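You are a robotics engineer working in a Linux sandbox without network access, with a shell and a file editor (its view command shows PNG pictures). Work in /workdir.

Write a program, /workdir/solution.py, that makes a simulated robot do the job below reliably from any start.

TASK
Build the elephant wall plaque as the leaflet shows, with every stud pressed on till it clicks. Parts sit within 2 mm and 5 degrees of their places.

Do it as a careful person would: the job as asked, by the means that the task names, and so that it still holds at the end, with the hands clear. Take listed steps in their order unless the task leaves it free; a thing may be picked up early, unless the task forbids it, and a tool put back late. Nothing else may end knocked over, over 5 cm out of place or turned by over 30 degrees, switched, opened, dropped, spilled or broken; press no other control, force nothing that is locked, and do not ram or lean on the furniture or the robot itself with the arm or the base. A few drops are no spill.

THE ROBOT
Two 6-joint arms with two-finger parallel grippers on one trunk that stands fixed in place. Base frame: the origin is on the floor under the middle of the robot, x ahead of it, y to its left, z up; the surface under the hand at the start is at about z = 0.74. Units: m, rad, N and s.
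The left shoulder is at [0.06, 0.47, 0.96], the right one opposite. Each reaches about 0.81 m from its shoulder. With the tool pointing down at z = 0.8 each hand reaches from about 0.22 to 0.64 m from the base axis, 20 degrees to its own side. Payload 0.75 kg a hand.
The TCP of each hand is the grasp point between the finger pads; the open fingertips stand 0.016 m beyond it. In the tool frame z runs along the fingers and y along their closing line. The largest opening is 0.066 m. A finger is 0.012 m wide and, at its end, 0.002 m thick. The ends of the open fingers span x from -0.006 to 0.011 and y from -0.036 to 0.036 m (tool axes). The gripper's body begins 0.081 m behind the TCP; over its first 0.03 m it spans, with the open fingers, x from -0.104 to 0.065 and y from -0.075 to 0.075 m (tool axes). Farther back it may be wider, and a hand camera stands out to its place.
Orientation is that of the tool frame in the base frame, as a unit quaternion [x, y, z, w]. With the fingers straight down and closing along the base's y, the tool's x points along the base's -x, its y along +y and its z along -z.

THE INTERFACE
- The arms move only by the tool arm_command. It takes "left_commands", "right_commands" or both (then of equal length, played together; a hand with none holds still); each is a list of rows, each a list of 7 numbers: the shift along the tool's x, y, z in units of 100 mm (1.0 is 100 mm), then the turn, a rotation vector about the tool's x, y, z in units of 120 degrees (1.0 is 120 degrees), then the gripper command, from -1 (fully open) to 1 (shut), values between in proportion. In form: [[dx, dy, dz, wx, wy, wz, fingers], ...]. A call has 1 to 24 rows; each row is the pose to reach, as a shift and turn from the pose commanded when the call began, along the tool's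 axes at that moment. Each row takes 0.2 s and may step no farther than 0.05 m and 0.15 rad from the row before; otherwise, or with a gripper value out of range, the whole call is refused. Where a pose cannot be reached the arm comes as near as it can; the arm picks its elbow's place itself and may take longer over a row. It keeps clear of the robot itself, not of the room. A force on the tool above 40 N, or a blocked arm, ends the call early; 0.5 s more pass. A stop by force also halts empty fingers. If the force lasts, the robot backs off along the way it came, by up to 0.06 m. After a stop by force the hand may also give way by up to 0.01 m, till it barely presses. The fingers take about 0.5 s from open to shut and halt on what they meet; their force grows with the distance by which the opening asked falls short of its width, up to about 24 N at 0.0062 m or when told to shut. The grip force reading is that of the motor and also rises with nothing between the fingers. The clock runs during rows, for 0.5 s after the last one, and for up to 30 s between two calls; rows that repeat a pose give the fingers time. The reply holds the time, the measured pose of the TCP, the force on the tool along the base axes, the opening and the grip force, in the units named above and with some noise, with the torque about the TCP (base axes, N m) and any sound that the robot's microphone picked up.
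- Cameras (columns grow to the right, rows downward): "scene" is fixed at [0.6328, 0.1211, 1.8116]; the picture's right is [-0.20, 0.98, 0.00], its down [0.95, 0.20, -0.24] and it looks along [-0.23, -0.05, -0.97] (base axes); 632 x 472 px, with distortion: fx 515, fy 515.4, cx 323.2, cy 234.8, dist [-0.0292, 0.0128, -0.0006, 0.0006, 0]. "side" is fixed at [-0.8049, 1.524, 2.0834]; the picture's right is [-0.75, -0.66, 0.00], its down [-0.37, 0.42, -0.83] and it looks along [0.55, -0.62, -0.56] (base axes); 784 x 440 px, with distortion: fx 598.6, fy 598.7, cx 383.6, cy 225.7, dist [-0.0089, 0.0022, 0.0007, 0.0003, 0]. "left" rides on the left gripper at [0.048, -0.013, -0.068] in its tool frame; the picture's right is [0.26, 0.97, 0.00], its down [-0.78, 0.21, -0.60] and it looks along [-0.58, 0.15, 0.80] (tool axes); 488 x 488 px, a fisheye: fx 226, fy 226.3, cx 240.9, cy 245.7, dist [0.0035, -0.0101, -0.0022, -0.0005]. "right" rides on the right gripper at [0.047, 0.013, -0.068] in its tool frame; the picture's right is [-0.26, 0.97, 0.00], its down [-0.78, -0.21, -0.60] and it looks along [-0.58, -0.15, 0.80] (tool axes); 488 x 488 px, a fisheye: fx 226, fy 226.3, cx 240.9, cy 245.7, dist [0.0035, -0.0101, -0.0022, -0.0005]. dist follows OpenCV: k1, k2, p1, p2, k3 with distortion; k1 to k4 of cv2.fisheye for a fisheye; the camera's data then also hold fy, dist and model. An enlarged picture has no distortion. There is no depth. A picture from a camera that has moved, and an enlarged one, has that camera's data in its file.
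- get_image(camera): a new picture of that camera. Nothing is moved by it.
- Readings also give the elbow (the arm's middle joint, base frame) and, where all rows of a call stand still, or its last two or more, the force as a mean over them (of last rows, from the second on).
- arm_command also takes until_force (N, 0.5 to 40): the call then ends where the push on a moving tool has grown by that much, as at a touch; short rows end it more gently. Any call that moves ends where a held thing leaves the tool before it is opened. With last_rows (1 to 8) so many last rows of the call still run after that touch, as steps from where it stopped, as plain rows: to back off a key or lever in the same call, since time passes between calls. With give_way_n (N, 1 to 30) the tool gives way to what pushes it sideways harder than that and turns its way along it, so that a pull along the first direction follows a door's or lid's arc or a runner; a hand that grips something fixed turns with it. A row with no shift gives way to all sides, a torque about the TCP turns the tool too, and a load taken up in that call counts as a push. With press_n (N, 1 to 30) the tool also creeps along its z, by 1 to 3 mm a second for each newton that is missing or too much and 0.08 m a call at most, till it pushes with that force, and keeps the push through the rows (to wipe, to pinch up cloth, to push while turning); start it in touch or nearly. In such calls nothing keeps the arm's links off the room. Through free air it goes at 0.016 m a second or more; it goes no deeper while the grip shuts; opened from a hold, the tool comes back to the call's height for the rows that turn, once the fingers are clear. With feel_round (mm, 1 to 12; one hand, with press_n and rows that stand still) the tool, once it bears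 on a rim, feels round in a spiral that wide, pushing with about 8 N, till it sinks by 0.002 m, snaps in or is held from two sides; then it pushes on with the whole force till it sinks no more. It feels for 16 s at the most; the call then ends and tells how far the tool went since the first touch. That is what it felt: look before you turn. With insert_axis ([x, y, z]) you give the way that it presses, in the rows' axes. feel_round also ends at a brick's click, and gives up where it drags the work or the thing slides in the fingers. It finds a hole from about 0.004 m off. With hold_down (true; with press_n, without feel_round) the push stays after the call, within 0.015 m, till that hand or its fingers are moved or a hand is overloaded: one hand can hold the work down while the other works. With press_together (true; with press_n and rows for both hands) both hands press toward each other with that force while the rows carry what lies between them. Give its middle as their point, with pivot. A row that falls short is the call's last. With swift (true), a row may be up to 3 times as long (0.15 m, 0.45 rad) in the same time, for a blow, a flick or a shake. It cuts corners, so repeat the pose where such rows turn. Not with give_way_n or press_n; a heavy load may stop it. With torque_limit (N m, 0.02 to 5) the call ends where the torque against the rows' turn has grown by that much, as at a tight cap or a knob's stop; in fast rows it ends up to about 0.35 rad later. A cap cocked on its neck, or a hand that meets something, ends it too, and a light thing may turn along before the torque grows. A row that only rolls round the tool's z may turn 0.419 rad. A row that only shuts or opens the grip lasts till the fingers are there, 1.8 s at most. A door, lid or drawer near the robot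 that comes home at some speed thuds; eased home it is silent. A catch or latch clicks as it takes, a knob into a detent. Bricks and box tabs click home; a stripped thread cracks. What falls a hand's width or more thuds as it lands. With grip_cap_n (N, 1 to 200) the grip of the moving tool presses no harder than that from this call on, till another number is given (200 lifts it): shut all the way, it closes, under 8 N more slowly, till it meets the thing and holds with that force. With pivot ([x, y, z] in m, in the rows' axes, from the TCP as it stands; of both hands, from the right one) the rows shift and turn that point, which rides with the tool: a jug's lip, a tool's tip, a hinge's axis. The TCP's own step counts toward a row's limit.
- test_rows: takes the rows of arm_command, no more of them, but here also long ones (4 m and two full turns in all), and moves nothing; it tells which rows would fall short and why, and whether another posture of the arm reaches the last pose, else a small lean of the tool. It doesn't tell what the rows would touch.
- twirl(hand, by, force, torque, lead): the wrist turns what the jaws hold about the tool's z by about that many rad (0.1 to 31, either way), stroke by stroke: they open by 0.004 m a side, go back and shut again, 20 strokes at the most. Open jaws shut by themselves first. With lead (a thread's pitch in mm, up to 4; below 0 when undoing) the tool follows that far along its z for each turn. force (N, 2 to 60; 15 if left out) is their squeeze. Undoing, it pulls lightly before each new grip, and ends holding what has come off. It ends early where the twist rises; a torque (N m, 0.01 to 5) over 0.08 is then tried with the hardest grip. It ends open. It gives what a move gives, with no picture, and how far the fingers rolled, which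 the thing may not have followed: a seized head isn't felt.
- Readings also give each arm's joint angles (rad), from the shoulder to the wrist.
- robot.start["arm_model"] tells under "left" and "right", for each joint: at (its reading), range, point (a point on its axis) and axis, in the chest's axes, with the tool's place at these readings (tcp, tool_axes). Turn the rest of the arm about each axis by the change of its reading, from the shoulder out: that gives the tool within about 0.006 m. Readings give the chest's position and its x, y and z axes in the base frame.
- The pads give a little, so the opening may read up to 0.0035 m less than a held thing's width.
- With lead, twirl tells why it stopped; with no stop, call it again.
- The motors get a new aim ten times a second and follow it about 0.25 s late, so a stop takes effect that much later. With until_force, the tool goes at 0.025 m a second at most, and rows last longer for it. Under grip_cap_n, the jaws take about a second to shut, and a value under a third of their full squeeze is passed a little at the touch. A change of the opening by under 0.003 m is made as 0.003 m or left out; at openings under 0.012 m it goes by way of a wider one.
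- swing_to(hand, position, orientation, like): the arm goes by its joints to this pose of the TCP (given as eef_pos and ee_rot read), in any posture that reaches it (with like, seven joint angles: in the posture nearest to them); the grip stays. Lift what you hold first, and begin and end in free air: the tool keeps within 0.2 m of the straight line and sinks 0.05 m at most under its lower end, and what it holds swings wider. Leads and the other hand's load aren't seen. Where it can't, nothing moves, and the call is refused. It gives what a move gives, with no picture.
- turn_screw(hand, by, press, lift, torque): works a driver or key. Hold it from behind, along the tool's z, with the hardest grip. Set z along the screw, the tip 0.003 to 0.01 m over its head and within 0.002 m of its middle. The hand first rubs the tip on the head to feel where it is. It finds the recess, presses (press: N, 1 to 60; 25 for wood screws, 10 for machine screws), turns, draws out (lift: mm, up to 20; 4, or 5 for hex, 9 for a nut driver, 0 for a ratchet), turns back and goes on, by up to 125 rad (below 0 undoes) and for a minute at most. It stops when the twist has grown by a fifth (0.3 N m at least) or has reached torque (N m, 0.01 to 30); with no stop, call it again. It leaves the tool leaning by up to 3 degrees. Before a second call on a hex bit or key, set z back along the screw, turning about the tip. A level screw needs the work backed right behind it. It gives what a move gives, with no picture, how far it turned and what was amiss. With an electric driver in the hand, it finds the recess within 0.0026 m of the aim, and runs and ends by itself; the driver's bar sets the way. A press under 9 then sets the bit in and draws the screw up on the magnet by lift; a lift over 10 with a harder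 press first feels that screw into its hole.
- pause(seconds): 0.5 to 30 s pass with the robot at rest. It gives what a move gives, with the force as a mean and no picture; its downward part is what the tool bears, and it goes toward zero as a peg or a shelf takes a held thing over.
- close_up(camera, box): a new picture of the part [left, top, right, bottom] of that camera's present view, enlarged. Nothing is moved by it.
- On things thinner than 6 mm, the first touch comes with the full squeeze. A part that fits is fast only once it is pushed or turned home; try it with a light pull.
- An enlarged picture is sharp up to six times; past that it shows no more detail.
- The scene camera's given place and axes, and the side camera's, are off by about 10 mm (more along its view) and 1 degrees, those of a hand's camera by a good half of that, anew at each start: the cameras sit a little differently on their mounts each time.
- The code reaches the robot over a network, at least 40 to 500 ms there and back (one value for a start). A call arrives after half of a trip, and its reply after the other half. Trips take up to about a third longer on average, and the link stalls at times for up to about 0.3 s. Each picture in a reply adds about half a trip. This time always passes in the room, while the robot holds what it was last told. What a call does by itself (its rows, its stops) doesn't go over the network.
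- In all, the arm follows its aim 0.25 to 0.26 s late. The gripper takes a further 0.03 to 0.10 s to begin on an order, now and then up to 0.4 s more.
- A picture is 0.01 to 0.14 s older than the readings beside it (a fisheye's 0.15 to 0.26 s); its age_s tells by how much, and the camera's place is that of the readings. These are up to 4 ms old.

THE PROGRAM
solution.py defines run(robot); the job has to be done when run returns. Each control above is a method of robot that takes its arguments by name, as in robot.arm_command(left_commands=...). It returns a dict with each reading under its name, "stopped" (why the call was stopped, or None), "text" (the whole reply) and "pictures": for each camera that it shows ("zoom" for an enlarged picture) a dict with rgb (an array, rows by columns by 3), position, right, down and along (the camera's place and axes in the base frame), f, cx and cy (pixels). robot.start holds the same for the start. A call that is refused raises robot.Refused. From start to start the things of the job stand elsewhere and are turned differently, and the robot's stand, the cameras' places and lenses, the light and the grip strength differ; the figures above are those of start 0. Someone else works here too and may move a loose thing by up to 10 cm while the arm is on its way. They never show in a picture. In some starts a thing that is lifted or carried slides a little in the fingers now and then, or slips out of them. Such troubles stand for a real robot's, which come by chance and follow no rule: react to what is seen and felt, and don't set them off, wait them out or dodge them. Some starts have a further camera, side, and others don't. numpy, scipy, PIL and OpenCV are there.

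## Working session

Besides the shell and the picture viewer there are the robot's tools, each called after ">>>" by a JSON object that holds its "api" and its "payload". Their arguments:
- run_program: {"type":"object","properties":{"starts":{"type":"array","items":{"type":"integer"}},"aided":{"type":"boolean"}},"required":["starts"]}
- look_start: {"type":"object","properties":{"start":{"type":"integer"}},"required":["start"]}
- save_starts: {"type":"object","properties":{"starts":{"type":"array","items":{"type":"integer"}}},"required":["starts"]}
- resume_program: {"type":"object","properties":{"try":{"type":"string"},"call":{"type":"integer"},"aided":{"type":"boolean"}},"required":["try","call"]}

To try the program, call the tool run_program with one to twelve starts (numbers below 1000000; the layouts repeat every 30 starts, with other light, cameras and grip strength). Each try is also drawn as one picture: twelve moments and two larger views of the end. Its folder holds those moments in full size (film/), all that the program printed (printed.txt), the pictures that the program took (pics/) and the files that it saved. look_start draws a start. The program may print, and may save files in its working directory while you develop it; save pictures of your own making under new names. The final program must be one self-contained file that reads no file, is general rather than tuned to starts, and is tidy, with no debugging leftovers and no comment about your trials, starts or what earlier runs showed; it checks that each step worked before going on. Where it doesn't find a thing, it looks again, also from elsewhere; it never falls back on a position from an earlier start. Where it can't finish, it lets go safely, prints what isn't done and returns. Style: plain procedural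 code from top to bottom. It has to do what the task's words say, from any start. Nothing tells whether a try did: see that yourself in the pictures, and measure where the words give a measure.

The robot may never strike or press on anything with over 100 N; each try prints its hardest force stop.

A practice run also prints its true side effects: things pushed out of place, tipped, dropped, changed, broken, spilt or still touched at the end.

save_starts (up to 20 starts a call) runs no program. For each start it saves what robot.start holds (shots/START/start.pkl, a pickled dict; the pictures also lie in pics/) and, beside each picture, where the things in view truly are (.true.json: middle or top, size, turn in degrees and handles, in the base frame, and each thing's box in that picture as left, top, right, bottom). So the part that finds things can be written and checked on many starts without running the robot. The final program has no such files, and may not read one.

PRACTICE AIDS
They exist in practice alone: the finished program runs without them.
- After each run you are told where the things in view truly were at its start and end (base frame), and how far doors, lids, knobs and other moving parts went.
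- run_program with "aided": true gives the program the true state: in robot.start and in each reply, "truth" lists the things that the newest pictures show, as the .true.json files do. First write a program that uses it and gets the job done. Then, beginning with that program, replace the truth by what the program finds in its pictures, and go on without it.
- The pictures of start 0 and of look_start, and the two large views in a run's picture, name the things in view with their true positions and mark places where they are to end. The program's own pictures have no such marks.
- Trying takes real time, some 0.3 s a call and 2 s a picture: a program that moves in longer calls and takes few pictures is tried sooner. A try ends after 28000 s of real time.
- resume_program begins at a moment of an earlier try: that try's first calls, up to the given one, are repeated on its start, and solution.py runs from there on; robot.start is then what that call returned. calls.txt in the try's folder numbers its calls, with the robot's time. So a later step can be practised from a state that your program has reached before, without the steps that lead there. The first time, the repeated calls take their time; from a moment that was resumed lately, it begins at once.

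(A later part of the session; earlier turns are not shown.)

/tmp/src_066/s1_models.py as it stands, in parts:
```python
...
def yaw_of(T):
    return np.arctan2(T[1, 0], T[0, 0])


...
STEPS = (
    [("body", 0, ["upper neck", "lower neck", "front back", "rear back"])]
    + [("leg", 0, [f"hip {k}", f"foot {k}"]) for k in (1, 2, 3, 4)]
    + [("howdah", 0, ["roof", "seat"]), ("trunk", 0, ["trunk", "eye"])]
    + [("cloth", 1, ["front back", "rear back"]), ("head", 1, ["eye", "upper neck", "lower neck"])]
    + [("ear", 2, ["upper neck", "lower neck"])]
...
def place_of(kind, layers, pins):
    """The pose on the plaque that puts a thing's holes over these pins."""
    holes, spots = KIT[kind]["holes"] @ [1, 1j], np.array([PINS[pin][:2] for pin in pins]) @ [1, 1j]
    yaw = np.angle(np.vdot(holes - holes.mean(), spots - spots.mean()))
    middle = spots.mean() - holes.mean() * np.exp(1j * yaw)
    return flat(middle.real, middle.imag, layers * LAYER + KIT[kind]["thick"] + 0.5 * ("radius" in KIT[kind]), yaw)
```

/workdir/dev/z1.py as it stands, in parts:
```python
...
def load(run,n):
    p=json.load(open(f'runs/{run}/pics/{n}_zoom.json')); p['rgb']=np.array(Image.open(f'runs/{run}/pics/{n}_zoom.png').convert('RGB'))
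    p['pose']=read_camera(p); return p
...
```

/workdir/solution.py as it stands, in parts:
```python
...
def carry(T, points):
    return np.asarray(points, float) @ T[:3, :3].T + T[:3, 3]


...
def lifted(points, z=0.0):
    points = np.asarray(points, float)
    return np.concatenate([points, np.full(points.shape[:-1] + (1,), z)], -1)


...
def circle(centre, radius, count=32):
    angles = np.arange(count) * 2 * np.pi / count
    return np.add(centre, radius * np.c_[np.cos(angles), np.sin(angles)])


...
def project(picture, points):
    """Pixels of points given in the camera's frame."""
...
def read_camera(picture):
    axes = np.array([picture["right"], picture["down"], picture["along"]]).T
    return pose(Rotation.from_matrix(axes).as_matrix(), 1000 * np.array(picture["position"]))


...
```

>>> {"api": "run_program", "payload": {"starts": [88,115,156,157,158,159,160,161,162,163,164,165]}}

```text
start 88: the program ran to its end; ended at 1768 s after 1118 calls; force stops 0; side effects: none; picture: runs/067_start88/film.png
truly, at the start (base frame, m): elephant plaque middle [0.385, 0.023, 0.765], turned -82.0 degrees; elephant body middle [0.233, 0.35, 0.75], turned -84.0 degrees; elephant trunk middle [0.326, 0.423, 0.75], turned -84.0 degrees; red howdah middle [0.426, -0.223, 0.75], turned -83.0 degrees; elephant head middle [0.339, 0.299, 0.75], turned -84.0 degrees; saddle cloth middle [0.586, 0.31, 0.745], turned -119.0 degrees; elephant ear middle [0.415, 0.311, 0.75], turned 151.0 degrees; elephant leg middle [0.23, -0.229, 0.75], turned -83.0 degrees; elephant leg middle [0.237, -0.285, 0.75], turned -83.0 degrees; elephant leg middle [0.244, -0.341, 0.75], turned -83.0 degrees; elephant leg middle [0.25, -0.396, 0.75], turned -83.0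 degrees; mirror stud middle [0.353, -0.216, 0.75], turned -83.0 degrees; mirror stud middle [0.414, -0.281, 0.75], turned -163.0 degrees; mirror stud middle [0.363, -0.304, 0.75], turned -83.0 degrees; mirror stud middle [0.369, -0.347, 0.75], turned -83.0 degrees; mirror stud middle [0.374, -0.389, 0.75], turned -83.0 degrees
truly, at the end (base frame, m): elephant plaque middle [0.384, 0.023, 0.765], turned -82.0 degrees; elephant body middle [0.396, -0.015, 0.758], turned -82.0 degrees; elephant trunk middle [0.397, 0.123, 0.758], turned -82.0 degrees; red howdah middle [0.453, -0.007, 0.758], turned -83.0 degrees; elephant head middle [0.393, 0.078, 0.768], turned -82.0 degrees; saddle cloth middle [0.403, -0.014, 0.768], turned -82.0 degrees; elephant ear middle [0.394, 0.057, 0.778], turned -82.0 degrees; elephant leg middle [0.333, 0.045, 0.758], turned -90.0 degrees; elephant leg middle [0.353, -0.078, 0.758], turned -73.0 degrees; elephant leg middle [0.345, -0.039, 0.758], turned -80.0 degrees; elephant leg middle [0.339, 0.004, 0.758], turned -84.0 degrees; mirror stud middle [0.403, 0.064, 0.789], turned -163.0 degrees; mirror stud middle [0.398, -0.034, 0.779], turned 85.0 degrees; mirror stud middle [0.382, 0.137, 0.769], turned -25.0 degrees; mirror stud middle [0.453, -0.007, 0.769], turned -134.0 degrees; mirror stud middle [0.393, 0.004, 0.779], turned -53.0 degrees
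Trying again: the yellow stud sits too badly in the fingers.
The plaque is built.

start 115: the program ran to its end; ended at 1405 s after 1169 calls; force stops 0; side effects: none; picture: runs/067_start115/film.png
truly, at the start (base frame, m): elephant plaque middle [0.392, 0.02, 0.765], turned -89.0 degrees; elephant body middle [0.269, 0.351, 0.75], turned -88.0 degrees; elephant trunk middle [0.367, 0.416, 0.75], turned -88.0 degrees; red howdah middle [0.485, -0.247, 0.75], turned 7.0 degrees; elephant head middle [0.371, 0.292, 0.75], turned -88.0 degrees; saddle cloth middle [0.492, 0.387, 0.75], turned -164.0 degrees; elephant ear middle [0.599, 0.287, 0.745], turned 21.0 degrees; elephant leg middle [0.279, -0.206, 0.75], turned -109.0 degrees; elephant leg middle [0.297, -0.269, 0.75], turned -90.0 degrees; elephant leg middle [0.297, -0.325, 0.75], turned -90.0 degrees; elephant leg middle [0.297, -0.381, 0.75], turned -90.0 degrees; mirror stud middle [0.437, -0.19, 0.75], turned -58.0 degrees; mirror stud middle [0.425, -0.226, 0.75], turned 5.0 degrees; mirror stud middle [0.439, -0.314, 0.75], turned 59.0 degrees; mirror stud middle [0.42, -0.346, 0.75], turned -90.0 degrees; mirror stud middle [0.42, -0.388, 0.75], turned -90.0 degrees
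truly, at the end (base frame, m): elephant plaque middle [0.392, 0.02, 0.765], turned -89.0 degrees; elephant body middle [0.398, -0.017, 0.758], turned -89.0 degrees; elephant trunk middle [0.417, 0.118, 0.758], turned -89.0 degrees; red howdah middle [0.457, -0.018, 0.758], turned -89.0 degrees; elephant head middle [0.408, 0.075, 0.768], turned -89.0 degrees; saddle cloth middle [0.406, -0.019, 0.768], turned -90.0 degrees; elephant ear middle [0.405, 0.053, 0.778], turned -89.0 degrees; elephant leg middle [0.345, 0.008, 0.758], turned -91.0 degrees; elephant leg middle [0.345, -0.036, 0.758], turned -87.0 degrees; elephant leg middle [0.348, -0.075, 0.758], turned -79.0 degrees; elephant leg middle [0.345, 0.049, 0.758], turned -98.0 degrees; mirror stud middle [0.416, 0.059, 0.789], turned -116.0 degrees; mirror stud middle [0.457, -0.018, 0.769], turned -55.0 degrees; mirror stud middle [0.399, -0.038, 0.779], turned -124.0 degrees; mirror stud middle [0.404, 0.135, 0.769], turned -7.0 degrees; mirror stud middle [0.398, 0.0, 0.779], turned -70.0 degrees
Trying again: the fingers don't get down beside the trunk.
Trying again: a tray's rim is in the way beside the cloth.
Trying again: a tray's rim is in the way beside the mirror stud.
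The plaque is built.

start 156: the program ran to its end; ended at 1881 s after 1293 calls; force stops 0; side effects: none; picture: runs/067_start156/film.png
truly, at the start (base frame, m): elephant plaque middle [0.371, 0.124, 0.765], turned -105.0 degrees; elephant body middle [0.281, 0.449, 0.75], turned -92.0 degrees; elephant trunk middle [0.383, 0.507, 0.75], turned -92.0 degrees; red howdah middle [0.508, -0.132, 0.75], turned -90.0 degrees; elephant head middle [0.379, 0.383, 0.75], turned -92.0 degrees; saddle cloth middle [0.488, 0.499, 0.75], turned -92.0 degrees; elephant ear middle [0.51, 0.406, 0.75], turned 31.0 degrees; elephant leg middle [0.313, -0.114, 0.75], turned -90.0 degrees; elephant leg middle [0.293, -0.184, 0.75], turned 85.0 degrees; elephant leg middle [0.313, -0.226, 0.75], turned -90.0 degrees; elephant leg middle [0.313, -0.282, 0.75], turned -90.0 degrees; mirror stud middle [0.438, -0.102, 0.75], turned 83.0 degrees; mirror stud middle [0.469, -0.19, 0.75], turned -34.0 degrees; mirror stud middle [0.436, -0.204, 0.75], turned -90.0 degrees; mirror stud middle [0.436, -0.248, 0.75], turned -90.0 degrees; mirror stud middle [0.436, -0.29, 0.75], turned -90.0 degrees
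truly, at the end (base frame, m): elephant plaque middle [0.371, 0.122, 0.765], turned -105.0 degrees; elephant body middle [0.367, 0.084, 0.758], turned -105.0 degrees; elephant trunk middle [0.421, 0.21, 0.758], turned -104.0 degrees; red howdah middle [0.423, 0.068, 0.758], turned -106.0 degrees; elephant head middle [0.401, 0.171, 0.768], turned -105.0 degrees; saddle cloth middle [0.373, 0.082, 0.768], turned -105.0 degrees; elephant ear middle [0.392, 0.151, 0.778], turned -105.0 degrees; elephant leg middle [0.31, 0.081, 0.758], turned -103.0 degrees; elephant leg middle [0.333, 0.163, 0.758], turned -114.0 degrees; elephant leg middle [0.303, 0.042, 0.758], turned -95.0 degrees; elephant leg middle [0.322, 0.124, 0.758], turned -107.0 degrees; mirror stud middle [0.362, 0.065, 0.779], turned 60.0 degrees; mirror stud middle [0.371, 0.102, 0.779], turned -70.0 degrees; mirror stud middle [0.423, 0.068, 0.769], turned -96.0 degrees; mirror stud middle [0.414, 0.229, 0.769], turned 147.0 degrees; mirror stud middle [0.404, 0.153, 0.789], turned 59.0 degrees
Trying again: the left arm was stopped on its way down.
Trying again: the left arm was stopped on its way down.
Trying again: the left arm was stopped on its way down.
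Trying again: the fingers don't get down beside the leg.
Trying again: the fingers don't get down beside the leg.
Trying again: the fingers don't get down beside the leg.
Trying again: the fingers don't get down beside the leg.
Trying again: the fingers don't get down beside the leg.
The plaque is built.

start 157: the program ran to its end; ended at 2483 s after 1472 calls; force stops 0; side effects: none; picture: runs/067_start157/film.png
truly, at the start (base frame, m): elephant plaque middle [0.476, 0.11, 0.765], turned 175.0 degrees; elephant body middle [0.393, 0.388, 0.75], turned -90.0 degrees; elephant trunk middle [0.493, 0.449, 0.75], turned -90.0 degrees; red howdah middle [0.592, -0.192, 0.75], turned -84.0 degrees; elephant head middle [0.493, 0.325, 0.75], turned -90.0 degrees; saddle cloth middle [0.708, 0.352, 0.745], turned -96.0 degrees; elephant ear middle [0.611, 0.434, 0.75], turned 130.0 degrees; elephant leg middle [0.395, -0.193, 0.75], turned -84.0 degrees; elephant leg middle [0.401, -0.249, 0.75], turned -84.0 degrees; elephant leg middle [0.406, -0.305, 0.75], turned -84.0 degrees; elephant leg middle [0.412, -0.361, 0.75], turned -84.0 degrees; mirror stud middle [0.505, -0.19, 0.75], turned 23.0 degrees; mirror stud middle [0.523, -0.227, 0.75], turned -84.0 degrees; mirror stud middle [0.527, -0.27, 0.75], turned -84.0 degrees; mirror stud middle [0.531, -0.314, 0.75], turned -84.0 degrees; mirror stud middle [0.535, -0.356, 0.75], turned -84.0 degrees
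truly, at the end (base frame, m): elephant plaque middle [0.442, 0.11, 0.765], turned 173.0 degrees; elephant body middle [0.403, 0.108, 0.758], turned 173.0 degrees; elephant trunk middle [0.536, 0.072, 0.758], turned 173.0 degrees; red howdah middle [0.396, 0.051, 0.758], turned 173.0 degrees; elephant head middle [0.494, 0.087, 0.768], turned 173.0 degrees; saddle cloth middle [0.402, 0.101, 0.768], turned 174.0 degrees; elephant ear middle [0.473, 0.092, 0.778], turned 174.0 degrees; elephant leg middle [0.476, 0.153, 0.758], turned 164.0 degrees; elephant leg middle [0.436, 0.158, 0.758], turned 171.0 degrees; elephant leg middle [0.392, 0.163, 0.758], turned 175.0 degrees; elephant leg middle [0.352, 0.165, 0.758], turned -177.0 degrees; mirror stud middle [0.383, 0.11, 0.779], turned -73.0 degrees; mirror stud middle [0.396, 0.051, 0.769], turned -25.0 degrees; mirror stud middle [0.553, 0.083, 0.769], turned 178.0 degrees; mirror stud middle [0.421, 0.106, 0.779], turned -147.0 degrees; mirror stud middle [0.477, 0.082, 0.789], turned 123.0 degrees
Trying again: the mirror stud sits too badly in the fingers.
The plaque is built.

start 158: the program ran to its end; ended at 1559 s after 1213 calls; force stops 0; side effects: none; picture: runs/067_start158/film.png
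truly, at the start (base frame, m): elephant plaque middle [0.426, 0.101, 0.765], turned -86.0 degrees; elephant body middle [0.277, 0.416, 0.75], turned -81.0 degrees; elephant trunk middle [0.366, 0.493, 0.75], turned -81.0 degrees; red howdah middle [0.476, -0.135, 0.75], turned -83.0 degrees; elephant head middle [0.386, 0.371, 0.75], turned -81.0 degrees; saddle cloth middle [0.648, 0.425, 0.745], turned 41.0 degrees; elephant ear middle [0.501, 0.352, 0.75], turned 113.0 degrees; elephant leg middle [0.28, -0.139, 0.75], turned -83.0 degrees; elephant leg middle [0.287, -0.195, 0.75], turned -83.0 degrees; elephant leg middle [0.293, -0.251, 0.75], turned -83.0 degrees; elephant leg middle [0.299, -0.306, 0.75], turned -83.0 degrees; mirror stud middle [0.403, -0.127, 0.75], turned -83.0 degrees; mirror stud middle [0.404, -0.202, 0.75], turned -108.0 degrees; mirror stud middle [0.476, -0.194, 0.75], turned -20.0 degrees; mirror stud middle [0.418, -0.258, 0.75], turned -83.0 degrees; mirror stud middle [0.423, -0.3, 0.75], turned -83.0 degrees
truly, at the end (base frame, m): elephant plaque middle [0.426, 0.1, 0.765], turned -86.0 degrees; elephant body middle [0.435, 0.063, 0.758], turned -86.0 degrees; elephant trunk middle [0.445, 0.199, 0.758], turned -86.0 degrees; red howdah middle [0.493, 0.066, 0.758], turned -87.0 degrees; elephant head middle [0.439, 0.156, 0.768], turned -86.0 degrees; saddle cloth middle [0.442, 0.062, 0.768], turned -86.0 degrees; elephant ear middle [0.437, 0.134, 0.778], turned -86.0 degrees; elephant leg middle [0.383, 0.042, 0.758], turned -84.0 degrees; elephant leg middle [0.377, 0.126, 0.758], turned -95.0 degrees; elephant leg middle [0.388, 0.003, 0.758], turned -76.0 degrees; elephant leg middle [0.38, 0.085, 0.758], turned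 -87.0 degrees; mirror stud middle [0.433, 0.081, 0.779], turned 10.0 degrees; mirror stud middle [0.432, 0.215, 0.769], turned 44.0 degrees; mirror stud middle [0.493, 0.066, 0.769], turned 111.0 degrees; mirror stud middle [0.436, 0.043, 0.779], turned -73.0 degrees; mirror stud middle [0.447, 0.14, 0.789], turned 47.0 degrees
Trying again: the fingers don't get down beside the trunk.
Trying again: the trunk isn't where it was.
Trying again: a tray's rim is in the way beside the ear.
The plaque is built.

start 159: the program ran to its end; ended at 1727 s after 1302 calls; force stops 0; side effects: none; picture: runs/067_start159/film.png
truly, at the start (base frame, m): elephant plaque middle [0.36, 0.166, 0.765], turned -177.0 degrees; elephant body middle [0.222, 0.518, 0.75], turned -95.0 degrees; elephant trunk middle [0.327, 0.57, 0.75], turned -95.0 degrees; red howdah middle [0.425, -0.08, 0.75], turned -84.0 degrees; elephant head middle [0.315, 0.447, 0.75], turned -95.0 degrees; saddle cloth middle [0.585, 0.493, 0.745], turned -34.0 degrees; elephant ear middle [0.45, 0.338, 0.745], turned -99.0 degrees; elephant leg middle [0.229, -0.084, 0.75], turned -84.0 degrees; elephant leg middle [0.235, -0.14, 0.75], turned -84.0 degrees; elephant leg middle [0.242, -0.195, 0.75], turned -84.0 degrees; elephant leg middle [0.248, -0.251, 0.75], turned -84.0 degrees; mirror stud middle [0.328, -0.14, 0.75], turned -160.0 degrees; mirror stud middle [0.357, -0.116, 0.75], turned -84.0 degrees; mirror stud middle [0.362, -0.159, 0.75], turned -84.0 degrees; mirror stud middle [0.367, -0.203, 0.75], turned -84.0 degrees; mirror stud middle [0.371, -0.245, 0.75], turned -84.0 degrees
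truly, at the end (base frame, m): elephant plaque middle [0.36, 0.166, 0.765], turned -177.0 degrees; elephant body middle [0.323, 0.158, 0.758], turned -177.0 degrees; elephant trunk middle [0.46, 0.145, 0.758], turned -177.0 degrees; red howdah middle [0.325, 0.099, 0.758], turned -177.0 degrees; elephant head middle [0.415, 0.152, 0.768], turned -177.0 degrees; saddle cloth middle [0.323, 0.151, 0.768], turned -177.0 degrees; elephant ear middle [0.394, 0.154, 0.778], turned -177.0 degrees; elephant leg middle [0.387, 0.214, 0.758], turned 174.0 degrees; elephant leg middle [0.346, 0.212, 0.758], turned -178.0 degrees; elephant leg middle [0.263, 0.206, 0.758], turned -166.0 degrees; elephant leg middle [0.302, 0.209, 0.758], turned -175.0 degrees; mirror stud middle [0.303, 0.156, 0.779], turned 85.0 degrees; mirror stud middle [0.341, 0.158, 0.779], turned -168.0 degrees; mirror stud middle [0.325, 0.099, 0.769], turned -103.0 degrees; mirror stud middle [0.4, 0.144, 0.789], turned -43.0 degrees; mirror stud middle [0.475, 0.158, 0.769], turned 116.0 degrees
Trying again: the head isn't where it was.
The plaque is built.

start 160: the program ran to its end; ended at 1655 s after 1130 calls; force stops 0; side effects: none; picture: runs/067_start160/film.png
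truly, at the start (base frame, m): elephant plaque middle [0.442, 0.006, 0.765], turned -98.0 degrees; elephant body middle [0.329, 0.339, 0.75], turned -91.0 degrees; elephant trunk middle [0.43, 0.399, 0.75], turned -91.0 degrees; red howdah middle [0.535, -0.243, 0.75], turned -86.0 degrees; elephant head middle [0.427, 0.275, 0.75], turned -91.0 degrees; saddle cloth middle [0.514, 0.29, 0.75], turned 90.0 degrees; elephant ear middle [0.659, 0.349, 0.745], turned -111.0 degrees; elephant leg middle [0.339, -0.239, 0.75], turned -86.0 degrees; elephant leg middle [0.343, -0.295, 0.75], turned -86.0 degrees; elephant leg middle [0.347, -0.351, 0.75], turned -86.0 degrees; elephant leg middle [0.351, -0.407, 0.75], turned -86.0 degrees; mirror stud middle [0.532, -0.302, 0.75], turned 29.0 degrees; mirror stud middle [0.465, -0.276, 0.75], turned -86.0 degrees; mirror stud middle [0.405, -0.261, 0.75], turned -166.0 degrees; mirror stud middle [0.472, -0.364, 0.75], turned -86.0 degrees; mirror stud middle [0.475, -0.405, 0.75], turned -86.0 degrees
truly, at the end (base frame, m): elephant plaque middle [0.384, 0.004, 0.765], turned -103.0 degrees; elephant body middle [0.381, -0.035, 0.758], turned -103.0 degrees; elephant trunk middle [0.431, 0.093, 0.758], turned -103.0 degrees; red howdah middle [0.438, -0.048, 0.758], turned -103.0 degrees; elephant head middle [0.412, 0.053, 0.768], turned -103.0 degrees; saddle cloth middle [0.387, -0.037, 0.768], turned -103.0 degrees; elephant ear middle [0.404, 0.033, 0.778], turned -103.0 degrees; elephant leg middle [0.345, 0.043, 0.758], turned -112.0 degrees; elephant leg middle [0.318, -0.078, 0.758], turned -93.0 degrees; elephant leg middle [0.335, 0.003, 0.758], turned -105.0 degrees; elephant leg middle [0.325,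 -0.039, 0.758], turned -101.0 degrees; mirror stud middle [0.437, -0.049, 0.769], turned 58.0 degrees; mirror stud middle [0.385, -0.017, 0.779], turned -159.0 degrees; mirror stud middle [0.376, -0.054, 0.779], turned 108.0 degrees; mirror stud middle [0.416, 0.035, 0.789], turned 20.0 degrees; mirror stud middle [0.423, 0.112, 0.769], turned -66.0 degrees
Trying again: the body hangs on a pin.
Trying again: the body sits too badly in the fingers.
The plaque is built.

start 161: the program ran to its end; ended at 1363 s after 1156 calls; force stops 1, the hardest at 40 N; side effects: none; picture: runs/067_start161/film.png
truly, at the start (base frame, m): elephant plaque middle [0.352, 0.055, 0.765], turned -81.0 degrees; elephant body middle [0.27, 0.403, 0.75], turned -88.0 degrees; elephant trunk middle [0.369, 0.468, 0.75], turned -88.0 degrees; red howdah middle [0.501, -0.224, 0.75], turned -44.0 degrees; elephant head middle [0.372, 0.344, 0.75], turned -88.0 degrees; saddle cloth middle [0.474, 0.431, 0.75], turned -178.0 degrees; elephant ear middle [0.626, 0.41, 0.745], turned 131.0 degrees; elephant leg middle [0.282, -0.21, 0.75], turned 98.0 degrees; elephant leg middle [0.31, -0.263, 0.75], turned 107.0 degrees; elephant leg middle [0.319, -0.312, 0.75], turned -82.0 degrees; elephant leg middle [0.327, -0.367, 0.75], turned -82.0 degrees; mirror stud middle [0.43, -0.154, 0.75], turned 71.0 degrees; mirror stud middle [0.414, -0.211, 0.75], turned -170.0 degrees; mirror stud middle [0.438, -0.271, 0.75], turned -82.0 degrees; mirror stud middle [0.444, -0.315, 0.75], turned -82.0 degrees; mirror stud middle [0.45, -0.357, 0.75], turned -82.0 degrees
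truly, at the end (base frame, m): elephant plaque middle [0.351, 0.05, 0.765], turned -80.0 degrees; elephant body middle [0.363, 0.014, 0.758], turned -80.0 degrees; elephant trunk middle [0.36, 0.151, 0.758], turned -80.0 degrees; red howdah middle [0.421, 0.023, 0.758], turned -80.0 degrees; elephant head middle [0.358, 0.107, 0.768], turned -81.0 degrees; saddle cloth middle [0.37, 0.015, 0.768], turned -80.0 degrees; elephant ear middle [0.358, 0.085, 0.778], turned -81.0 degrees; elephant leg middle [0.299, 0.072, 0.758], turned -89.0 degrees; elephant leg middle [0.322, -0.051, 0.758], turned -70.0 degrees; elephant leg middle [0.313, -0.012, 0.758], turned -78.0 degrees; elephant leg middle [0.306, 0.031, 0.758], turned -82.0 degrees; mirror stud middle [0.42, 0.023, 0.769], turned 51.0 degrees; mirror stud middle [0.36, 0.032, 0.779], turned -127.0 degrees; mirror stud middle [0.368, 0.092, 0.789], turned 31.0 degrees; mirror stud middle [0.345, 0.165, 0.769], turned 174.0 degrees; mirror stud middle [0.366, -0.006, 0.779], turned 78.0 degrees
Trying again: the right arm didn't get to its goal (stopped in row 5 (right hand): the held thing left the tool; the commanded pose is now the measured one).
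Trying again: a tray's rim is in the way beside the leg.
Trying again: a tray's rim is in the way beside the mirror stud.
The plaque is built.

start 162: the program ran to its end; ended at 1528 s after 1068 calls; force stops 1, the hardest at 40 N; side effects: none; picture: runs/067_start162/film.png
truly, at the start (base frame, m): elephant plaque middle [0.386, 0.053, 0.765], turned -14.0 degrees; elephant body middle [0.275, 0.405, 0.75], turned -86.0 degrees; elephant trunk middle [0.371, 0.474, 0.75], turned -86.0 degrees; red howdah middle [0.494, -0.186, 0.75], turned -91.0 degrees; elephant head middle [0.378, 0.35, 0.75], turned -86.0 degrees; saddle cloth middle [0.637, 0.343, 0.745], turned 125.0 degrees; elephant ear middle [0.645, 0.456, 0.745], turned 175.0 degrees; elephant leg middle [0.299, -0.163, 0.75], turned -91.0 degrees; elephant leg middle [0.298, -0.219, 0.75], turned -91.0 degrees; elephant leg middle [0.297, -0.275, 0.75], turned -91.0 degrees; elephant leg middle [0.295, -0.331, 0.75], turned -91.0 degrees; mirror stud middle [0.432, -0.196, 0.75], turned -146.0 degrees; mirror stud middle [0.464, -0.272, 0.75], turned 175.0 degrees; mirror stud middle [0.421, -0.256, 0.75], turned -91.0 degrees; mirror stud middle [0.419, -0.3, 0.75], turned -91.0 degrees; mirror stud middle [0.418, -0.342, 0.75], turned -91.0 degrees
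truly, at the end (base frame, m): elephant plaque middle [0.38, 0.052, 0.765], turned -14.0 degrees; elephant body middle [0.419, 0.048, 0.758], turned -14.0 degrees; elephant trunk middle [0.292, 0.101, 0.758], turned -14.0 degrees; red howdah middle [0.434, 0.105, 0.758], turned -14.0 degrees; elephant head middle [0.332, 0.081, 0.768], turned -14.0 degrees; saddle cloth middle [0.421, 0.055, 0.768], turned -14.0 degrees; elephant ear middle [0.352, 0.073, 0.778], turned -14.0 degrees; elephant leg middle [0.423, -0.007, 0.758], turned -11.0 degrees; elephant leg middle [0.34, 0.013, 0.758], turned -22.0 degrees; elephant leg middle [0.461, -0.015, 0.758], turned -4.0 degrees; elephant leg middle [0.38, 0.003, 0.758], turned -16.0 degrees; mirror stud middle [0.401, 0.053, 0.779], turned -128.0 degrees; mirror stud middle [0.438, 0.044, 0.779], turned -78.0 degrees; mirror stud middle [0.349, 0.084, 0.789], turned -67.0 degrees; mirror stud middle [0.433, 0.105, 0.769], turned -159.0 degrees; mirror stud middle [0.273, 0.093, 0.769], turned -69.0 degrees
The plaque is built.

start 163: the program ran to its end; ended at 2288 s after 1642 calls; force stops 0; side effects: none; picture: runs/067_start163/film.png
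truly, at the start (base frame, m): elephant plaque middle [0.461, 0.124, 0.765], turned -78.0 degrees; elephant body middle [0.31, 0.444, 0.75], turned -92.0 degrees; elephant trunk middle [0.412, 0.503, 0.75], turned -92.0 degrees; red howdah middle [0.555, -0.122, 0.75], turned -86.0 degrees; elephant head middle [0.408, 0.379, 0.75], turned -92.0 degrees; saddle cloth middle [0.636, 0.5, 0.745], turned -10.0 degrees; elephant ear middle [0.517, 0.484, 0.75], turned -72.0 degrees; elephant leg middle [0.359, -0.118, 0.75], turned -86.0 degrees; elephant leg middle [0.351, -0.186, 0.75], turned -88.0 degrees; elephant leg middle [0.366, -0.23, 0.75], turned -86.0 degrees; elephant leg middle [0.37, -0.286, 0.75], turned -86.0 degrees; mirror stud middle [0.46, -0.153, 0.75], turned -149.0 degrees; mirror stud middle [0.483, -0.211, 0.75], turned -125.0 degrees; mirror stud middle [0.531, -0.193, 0.75], turned 127.0 degrees; mirror stud middle [0.491, -0.243, 0.75], turned -86.0 degrees; mirror stud middle [0.494, -0.285, 0.75], turned -86.0 degrees
truly, at the end (base frame, m): elephant plaque middle [0.423, 0.123, 0.765], turned -79.0 degrees; elephant body middle [0.436, 0.087, 0.758], turned -79.0 degrees; elephant trunk middle [0.43, 0.224, 0.758], turned -78.0 degrees; red howdah middle [0.494, 0.097, 0.758], turned -79.0 degrees; elephant head middle [0.429, 0.179, 0.768], turned -79.0 degrees; saddle cloth middle [0.443, 0.087, 0.768], turned -79.0 degrees; elephant ear middle [0.43, 0.157, 0.778], turned -78.0 degrees; elephant leg middle [0.379, 0.102, 0.758], turned -81.0 degrees; elephant leg middle [0.397, 0.021, 0.758], turned -69.0 degrees; elephant leg middle [0.387, 0.059, 0.758], turned -76.0 degrees; elephant leg middle [0.372, 0.143, 0.758], turned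 -88.0 degrees; mirror stud middle [0.44, 0.067, 0.779], turned 140.0 degrees; mirror stud middle [0.493, 0.097, 0.769], turned -44.0 degrees; mirror stud middle [0.415, 0.237, 0.769], turned -112.0 degrees; mirror stud middle [0.439, 0.165, 0.789], turned 68.0 degrees; mirror stud middle [0.433, 0.104, 0.779], turned 95.0 degrees
Trying again: the left arm didn't get to its goal (stopped in row 5 (left hand): the held thing left the tool; the commanded pose is now the measured one).
Trying again: the right arm didn't get to its goal (stopped in row 5 (right hand): the held thing left the tool; the commanded pose is now the measured one).
Trying again: the fingers don't get down beside the leg.
Trying again: the leg isn't where it was.
Trying again: the right arm didn't get to its goal (stopped in row 6 (right hand): the held thing left the tool; the commanded pose is now the measured one).
Trying again: the fingers don't get down beside the leg.
Trying again: the fingers don't get down beside the leg.
Trying again: the leg isn't where it was.
Trying again: the cloth isn't where it was.
The plaque is built.

start 164: the program ran to its end; ended at 1644 s after 1222 calls; force stops 0; side effects: none; picture: runs/067_start164/film.png
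truly, at the start (base frame, m): elephant plaque middle [0.39, 0.177, 0.765], turned 81.0 degrees; elephant body middle [0.245, 0.49, 0.75], turned -90.0 degrees; elephant trunk middle [0.345, 0.552, 0.75], turned -90.0 degrees; red howdah middle [0.458, -0.095, 0.75], turned -86.0 degrees; elephant head middle [0.345, 0.428, 0.75], turned -90.0 degrees; saddle cloth middle [0.588, 0.431, 0.745], turned 29.0 degrees; elephant ear middle [0.447, 0.464, 0.75], turned -124.0 degrees; elephant leg middle [0.262, -0.091, 0.75], turned -86.0 degrees; elephant leg middle [0.266, -0.147, 0.75], turned -86.0 degrees; elephant leg middle [0.27, -0.203, 0.75], turned -86.0 degrees; elephant leg middle [0.274, -0.259, 0.75], turned -86.0 degrees; mirror stud middle [0.434, -0.149, 0.75], turned 148.0 degrees; mirror stud middle [0.353, -0.136, 0.75], turned -91.0 degrees; mirror stud middle [0.391, -0.172, 0.75], turned -86.0 degrees; mirror stud middle [0.394, -0.216, 0.75], turned -86.0 degrees; mirror stud middle [0.397, -0.257, 0.75], turned -86.0 degrees
truly, at the end (base frame, m): elephant plaque middle [0.387, 0.178, 0.765], turned 82.0 degrees; elephant body middle [0.387, 0.216, 0.758], turned 82.0 degrees; elephant trunk middle [0.348, 0.085, 0.758], turned 82.0 degrees; red howdah middle [0.329, 0.225, 0.758], turned 82.0 degrees; elephant head middle [0.363, 0.126, 0.768], turned 82.0 degrees; saddle cloth middle [0.38, 0.218, 0.768], turned 83.0 degrees; elephant ear middle [0.37, 0.147, 0.778], turned 82.0 degrees; elephant leg middle [0.43, 0.142, 0.758], turned 73.0 degrees; elephant leg middle [0.436, 0.183, 0.758], turned 81.0 degrees; elephant leg middle [0.442, 0.226, 0.758], turned 85.0 degrees; elephant leg middle [0.445, 0.266, 0.758], turned 93.0 degrees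; mirror stud middle [0.329, 0.225, 0.769], turned 158.0 degrees; mirror stud middle [0.389, 0.236, 0.779], turned 52.0 degrees; mirror stud middle [0.384, 0.198, 0.779], turned -135.0 degrees; mirror stud middle [0.359, 0.143, 0.789], turned -79.0 degrees; mirror stud middle [0.358, 0.067, 0.769], turned -84.0 degrees
Trying again: the leg isn't where it was.
Trying again: a tray's rim is in the way beside the yellow stud.
The plaque is built.

start 165: the program ran to its end; ended at 1677 s after 1239 calls; force stops 0; side effects: none; picture: runs/067_start165/film.png
truly, at the start (base frame, m): elephant plaque middle [0.409, 0.081, 0.765], turned 93.0 degrees; elephant body middle [0.276, 0.411, 0.75], turned -89.0 degrees; elephant trunk middle [0.374, 0.476, 0.75], turned -89.0 degrees; red howdah middle [0.503, -0.189, 0.75], turned -82.0 degrees; elephant head middle [0.378, 0.352, 0.75], turned -89.0 degrees; saddle cloth middle [0.658, 0.387, 0.745], turned 74.0 degrees; elephant ear middle [0.497, 0.368, 0.75], turned -79.0 degrees; elephant leg middle [0.307, -0.2, 0.75], turned -82.0 degrees; elephant leg middle [0.315, -0.256, 0.75], turned -82.0 degrees; elephant leg middle [0.324, -0.311, 0.75], turned -82.0 degrees; elephant leg middle [0.332, -0.367, 0.75], turned -82.0 degrees; mirror stud middle [0.424, -0.232, 0.75], turned -93.0 degrees; mirror stud middle [0.392, -0.252, 0.75], turned -43.0 degrees; mirror stud middle [0.443, -0.271, 0.75], turned -82.0 degrees; mirror stud middle [0.449, -0.314, 0.75], turned -82.0 degrees; mirror stud middle [0.455, -0.356, 0.75], turned -82.0 degrees
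truly, at the end (base frame, m): elephant plaque middle [0.409, 0.083, 0.765], turned 93.0 degrees; elephant body middle [0.401, 0.12, 0.758], turned 93.0 degrees; elephant trunk middle [0.388, -0.016, 0.758], turned 94.0 degrees; red howdah middle [0.343, 0.118, 0.758], turned 93.0 degrees; elephant head middle [0.395, 0.027, 0.768], turned 94.0 degrees; saddle cloth middle [0.394, 0.121, 0.768], turned 93.0 degrees; elephant ear middle [0.397, 0.049, 0.778], turned 92.0 degrees; elephant leg middle [0.458, 0.055, 0.758], turned 84.0 degrees; elephant leg middle [0.453, 0.14, 0.758], turned 96.0 degrees; elephant leg middle [0.455, 0.096, 0.758], turned 91.0 degrees; elephant leg middle [0.449, 0.179, 0.758], turned 103.0 degrees; mirror stud middle [0.402, 0.102, 0.779], turned -75.0 degrees; mirror stud middle [0.387, 0.043, 0.789], turned -139.0 degrees; mirror stud middle [0.4, 0.14, 0.779], turned 120.0 degrees; mirror stud middle [0.343, 0.118, 0.769], turned -80.0 degrees; mirror stud middle [0.401, -0.032, 0.769], turned -7.0 degrees
Trying again: the head isn't where it was.
The plaque is built.
```

```bash
cd /workdir && md5sum solution.py /tmp/final_067.py && cat > dev/z4.py <<'E'
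import glob,os,json
exec(open('dev/z1.py').read().split("if __name__")[0])
from PIL import ImageDraw
P={88:(384,23),115:(392,20),156:(371,122),157:(442,110),158:(426,100),159:(360,166),160:(384,4),161:(351,50),162:(380,52),163:(423,123),164:(387,178),165:(409,83)}
S=Image.new('RGB',(4*440,3*400))
for i,(s,(x,y)) in enumerate(P.items()):
    d=f'runs/067_start{s}'
    f=sorted(glob.glob(d+'/film/*.png'))[-1]; im=Image.open(f).convert('RGB')
    p=json.load(open(d+'/pics/000_scene.json')); w=Image.open(d+'/pics/000_scene.png').size[0]; k=im.size[0]/w
    px=project(p,carry(inv(read_camera(p)),lifted(circle((x,y),125),765)))*k
    c=(px.min(0)+px.max(0))/2; h=np.ptp(px,axis=0).max()/2+4
    t=im.crop((int(c[0]-1.1*h),int(c[1]-h),int(c[0]+1.1*h),int(c[1]+h))).resize((440,400),Image.LANCZOS)
    ImageDraw.Draw(t).text((4,4),str(s),fill=(0,0,255)); S.paste(t,(i%4*440,i//4*400))
S.save('/tmp/a.png')
# the last two hand-camera enlargements of each try
S=Image.new('RGB',(6*280,2*280))
for i,s in enumerate(P):
    f=sorted(glob.glob(f'runs/067_start{s}/pics/*_zoom.png'),key=lambda f:int(os.path.basename(f).split('_')[0]))[-1]
    t=Image.open(f).convert('RGB').resize((280,280)); ImageDraw.Draw(t).text((4,4),str(s),fill=(0,255,255)); S.paste(t,(i%6*280,i//6*280))
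S.save('/tmp/b.png')
E
python dev/z4.py; tail -3 runs/067_start160/calls.txt; grep -ci "snap\|click" runs/067_start160/calls.txt
```

```text
665dac7eb5f4663fe3802fd2e7cf6194  solution.py
665dac7eb5f4663fe3802fd2e7cf6194  /tmp/final_067.py
1128 1645.9 s arm_command
1129 1651.5 s arm_command
1130 1654.7 s arm_command
0
```

View /tmp/a.png

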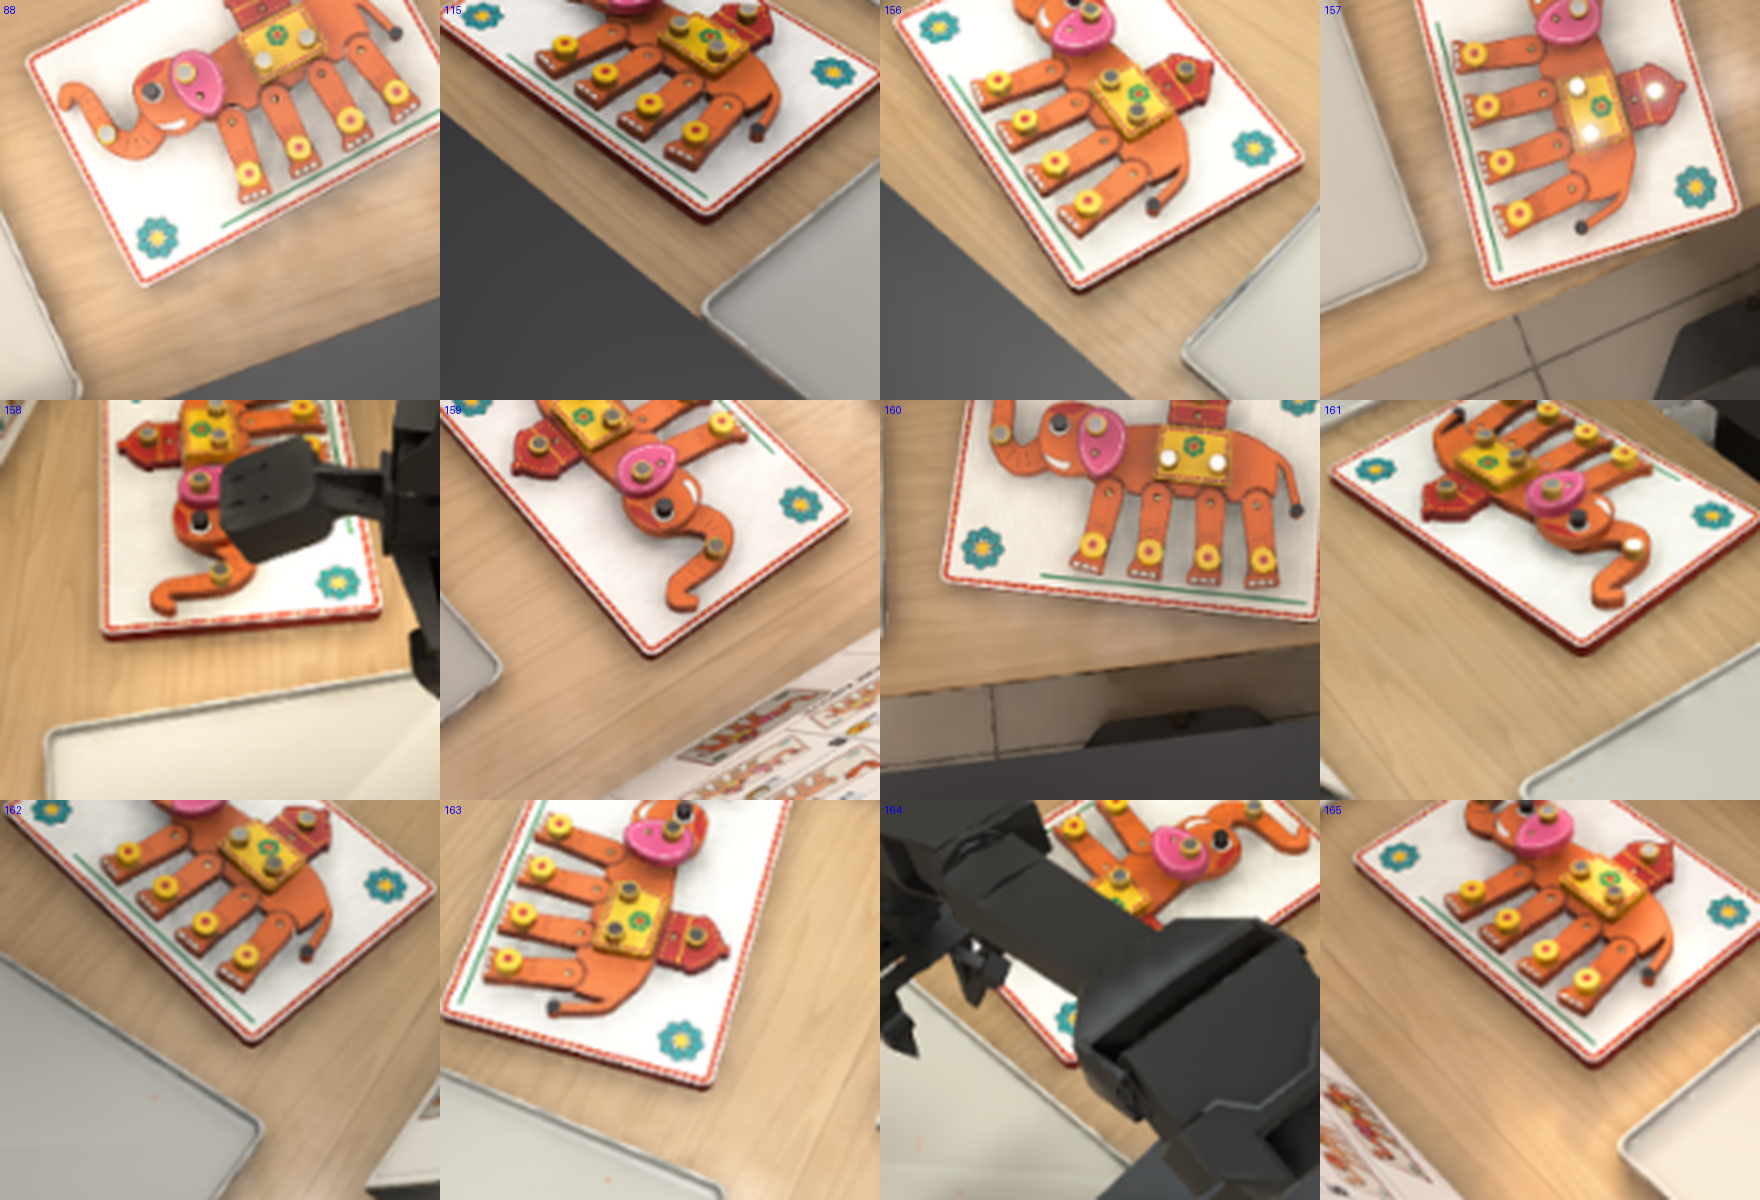

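View /tmp/b.png

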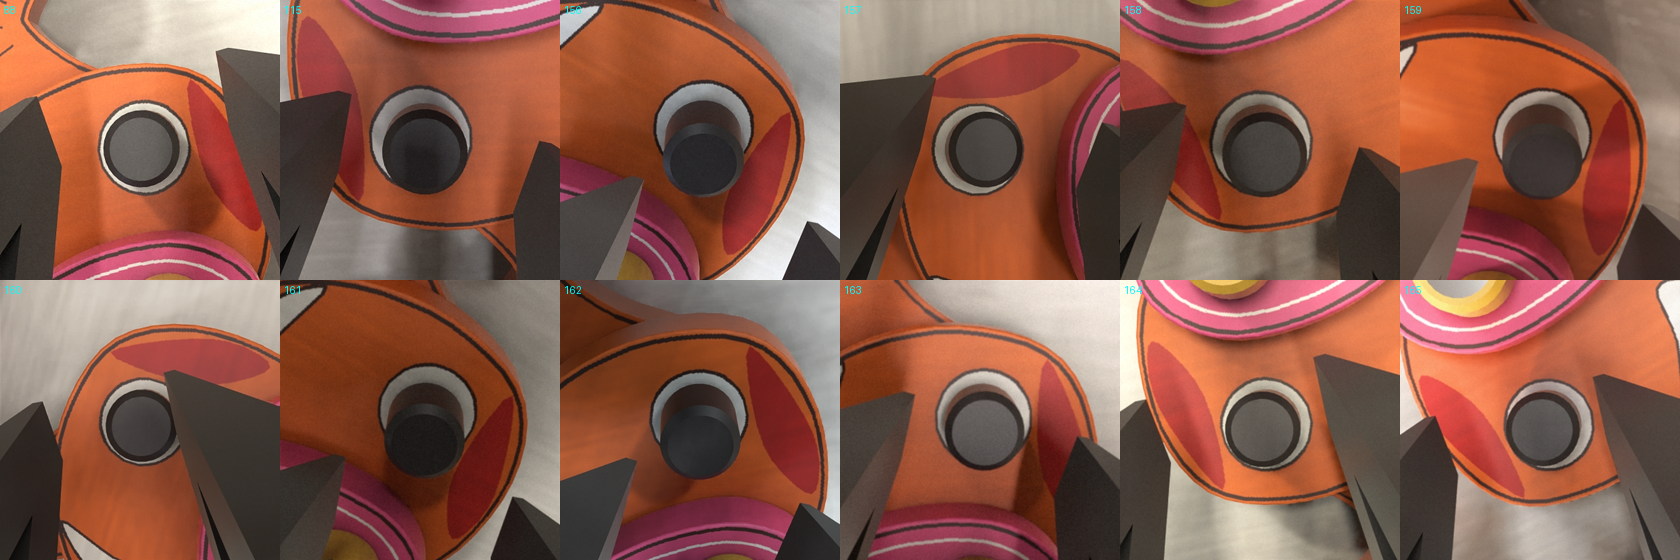

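```bash
cd /workdir && cat > dev/z5.py <<'E'
import glob,os,json
exec(open('dev/z1.py').read().split("if __name__")[0])
from PIL import ImageDraw
S=Image.new('RGB',(4*440,2*440))
for i,s in enumerate((158,159,161,164)):
    fs=sorted([f for f in glob.glob(f'runs/067_start{s}/pics/*.png') if f.endswith(('left.png','right.png'))],key=lambda f:int(os.path.basename(f).split('_')[0]))
    for j,f in enumerate((fs[-1],fs[-3])):
        t=Image.open(f).convert('RGB').resize((440,440)); ImageDraw.Draw(t).text((4,4),str(s),fill=(0,255,255)); S.paste(t,(i*440,j*440))
S.save('/tmp/a.png')
# true end poses (mm, degrees): plaque, body, trunk, howdah, head, cloth, ear, four legs
D={156:"371 122 -105;367 84 -105;421 210 -104;423 68 -106;401 171 -105;373 82 -105;392 151 -105;310 81 -103;333 163 -114;303 42 -95;322 124 -107",
157:"442 110 173;403 108 173;536 72 173;396 51 173;494 87 173;402 101 174;473 92 174;476 153 164;436 158 171;392 163 175;352 165 -177",
158:"426 100 -86;435 63 -86;445 199 -86;493 66 -87;439 156 -86;442 62 -86;437 134 -86;383 42 -84;377 126 -95;388 3 -76;380 85 -87",
159:"360 166 -177;323 158 -177;460 145 -177;325 99 -177;415 152 -177;323 151 -177;394 154 -177;387 214 174;346 212 -178;263 206 -166;302 209 -175",
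160:"384 4 -103;381 -35 -103;431 93 -103;438 -48 -103;412 53 -103;387 -37 -103;404 33 -103;345 43 -112;318 -78 -93;335 3 -105;325 -39 -101",
161:"351 50 -80;363 14 -80;360 151 -80;421 23 -80;358 107 -81;370 15 -80;358 85 -81;299 72 -89;322 -51 -70;313 -12 -78;306 31 -82",
162:"380 52 -14;419 48 -14;292 101 -14;434 105 -14;332 81 -14;421 55 -14;352 73 -14;423 -7 -11;340 13 -22;461 -15 -4;380 3 -16",
163:"423 123 -79;436 87 -79;430 224 -78;494 97 -79;429 179 -79;443 87 -79;430 157 -78;379 102 -81;397 21 -69;387 59 -76;372 143 -88",
164:"387 178 82;387 216 82;348 85 82;329 225 82;363 126 82;380 218 83;370 147 82;430 142 73;436 183 81;442 226 85;445 266 93",
165:"409 83 93;401 120 93;388 -16 94;343 118 93;395 27 94;394 121 93;397 49 92;458 55 84;453 140 96;455 96 91;449 179 103"}
R=[]
for s,t in D.items():
    a=np.array([[float(x) for x in p.split()] for p in t.split(';')]); z=((a[1:,0]-a[0,0])+1j*(a[1:,1]-a[0,1]))*np.exp(-1j*np.radians(a[0,2]))
    r=np.c_[z.real,z.imag,(a[1:,2]-a[0,2]+180)%360-180]; r[6:]=r[6:][np.argsort(r[6:,0])]; R.append(r)
R=np.array(R); d=R-R.mean(0)
print('largest departure from the common place: %.1f mm, %.1f deg'%(norm(d[...,:2],axis=-1).max(),np.abs(d[...,2]).max()))
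print('mean leg turns',R.mean(0)[6:,2].round(1),'model',[round(float(np.degrees(yaw_of(place_of(*s)))),1) for s in STEPS[:10]],[s[0] for s in STEPS[:10]])
E
python dev/z5.py
```

```text
largest departure from the common place: 1.9 mm, 1.0 deg
mean leg turns [-8.9 -1.7  2.4 10.2] model [0.1, -9.0, -2.0, 2.0, 10.0, 0.0, 0.1, 0.0, -0.0, 0.1] ['body', 'leg', 'leg', 'leg', 'leg', 'howdah', 'trunk', 'cloth', 'head', 'ear']
```

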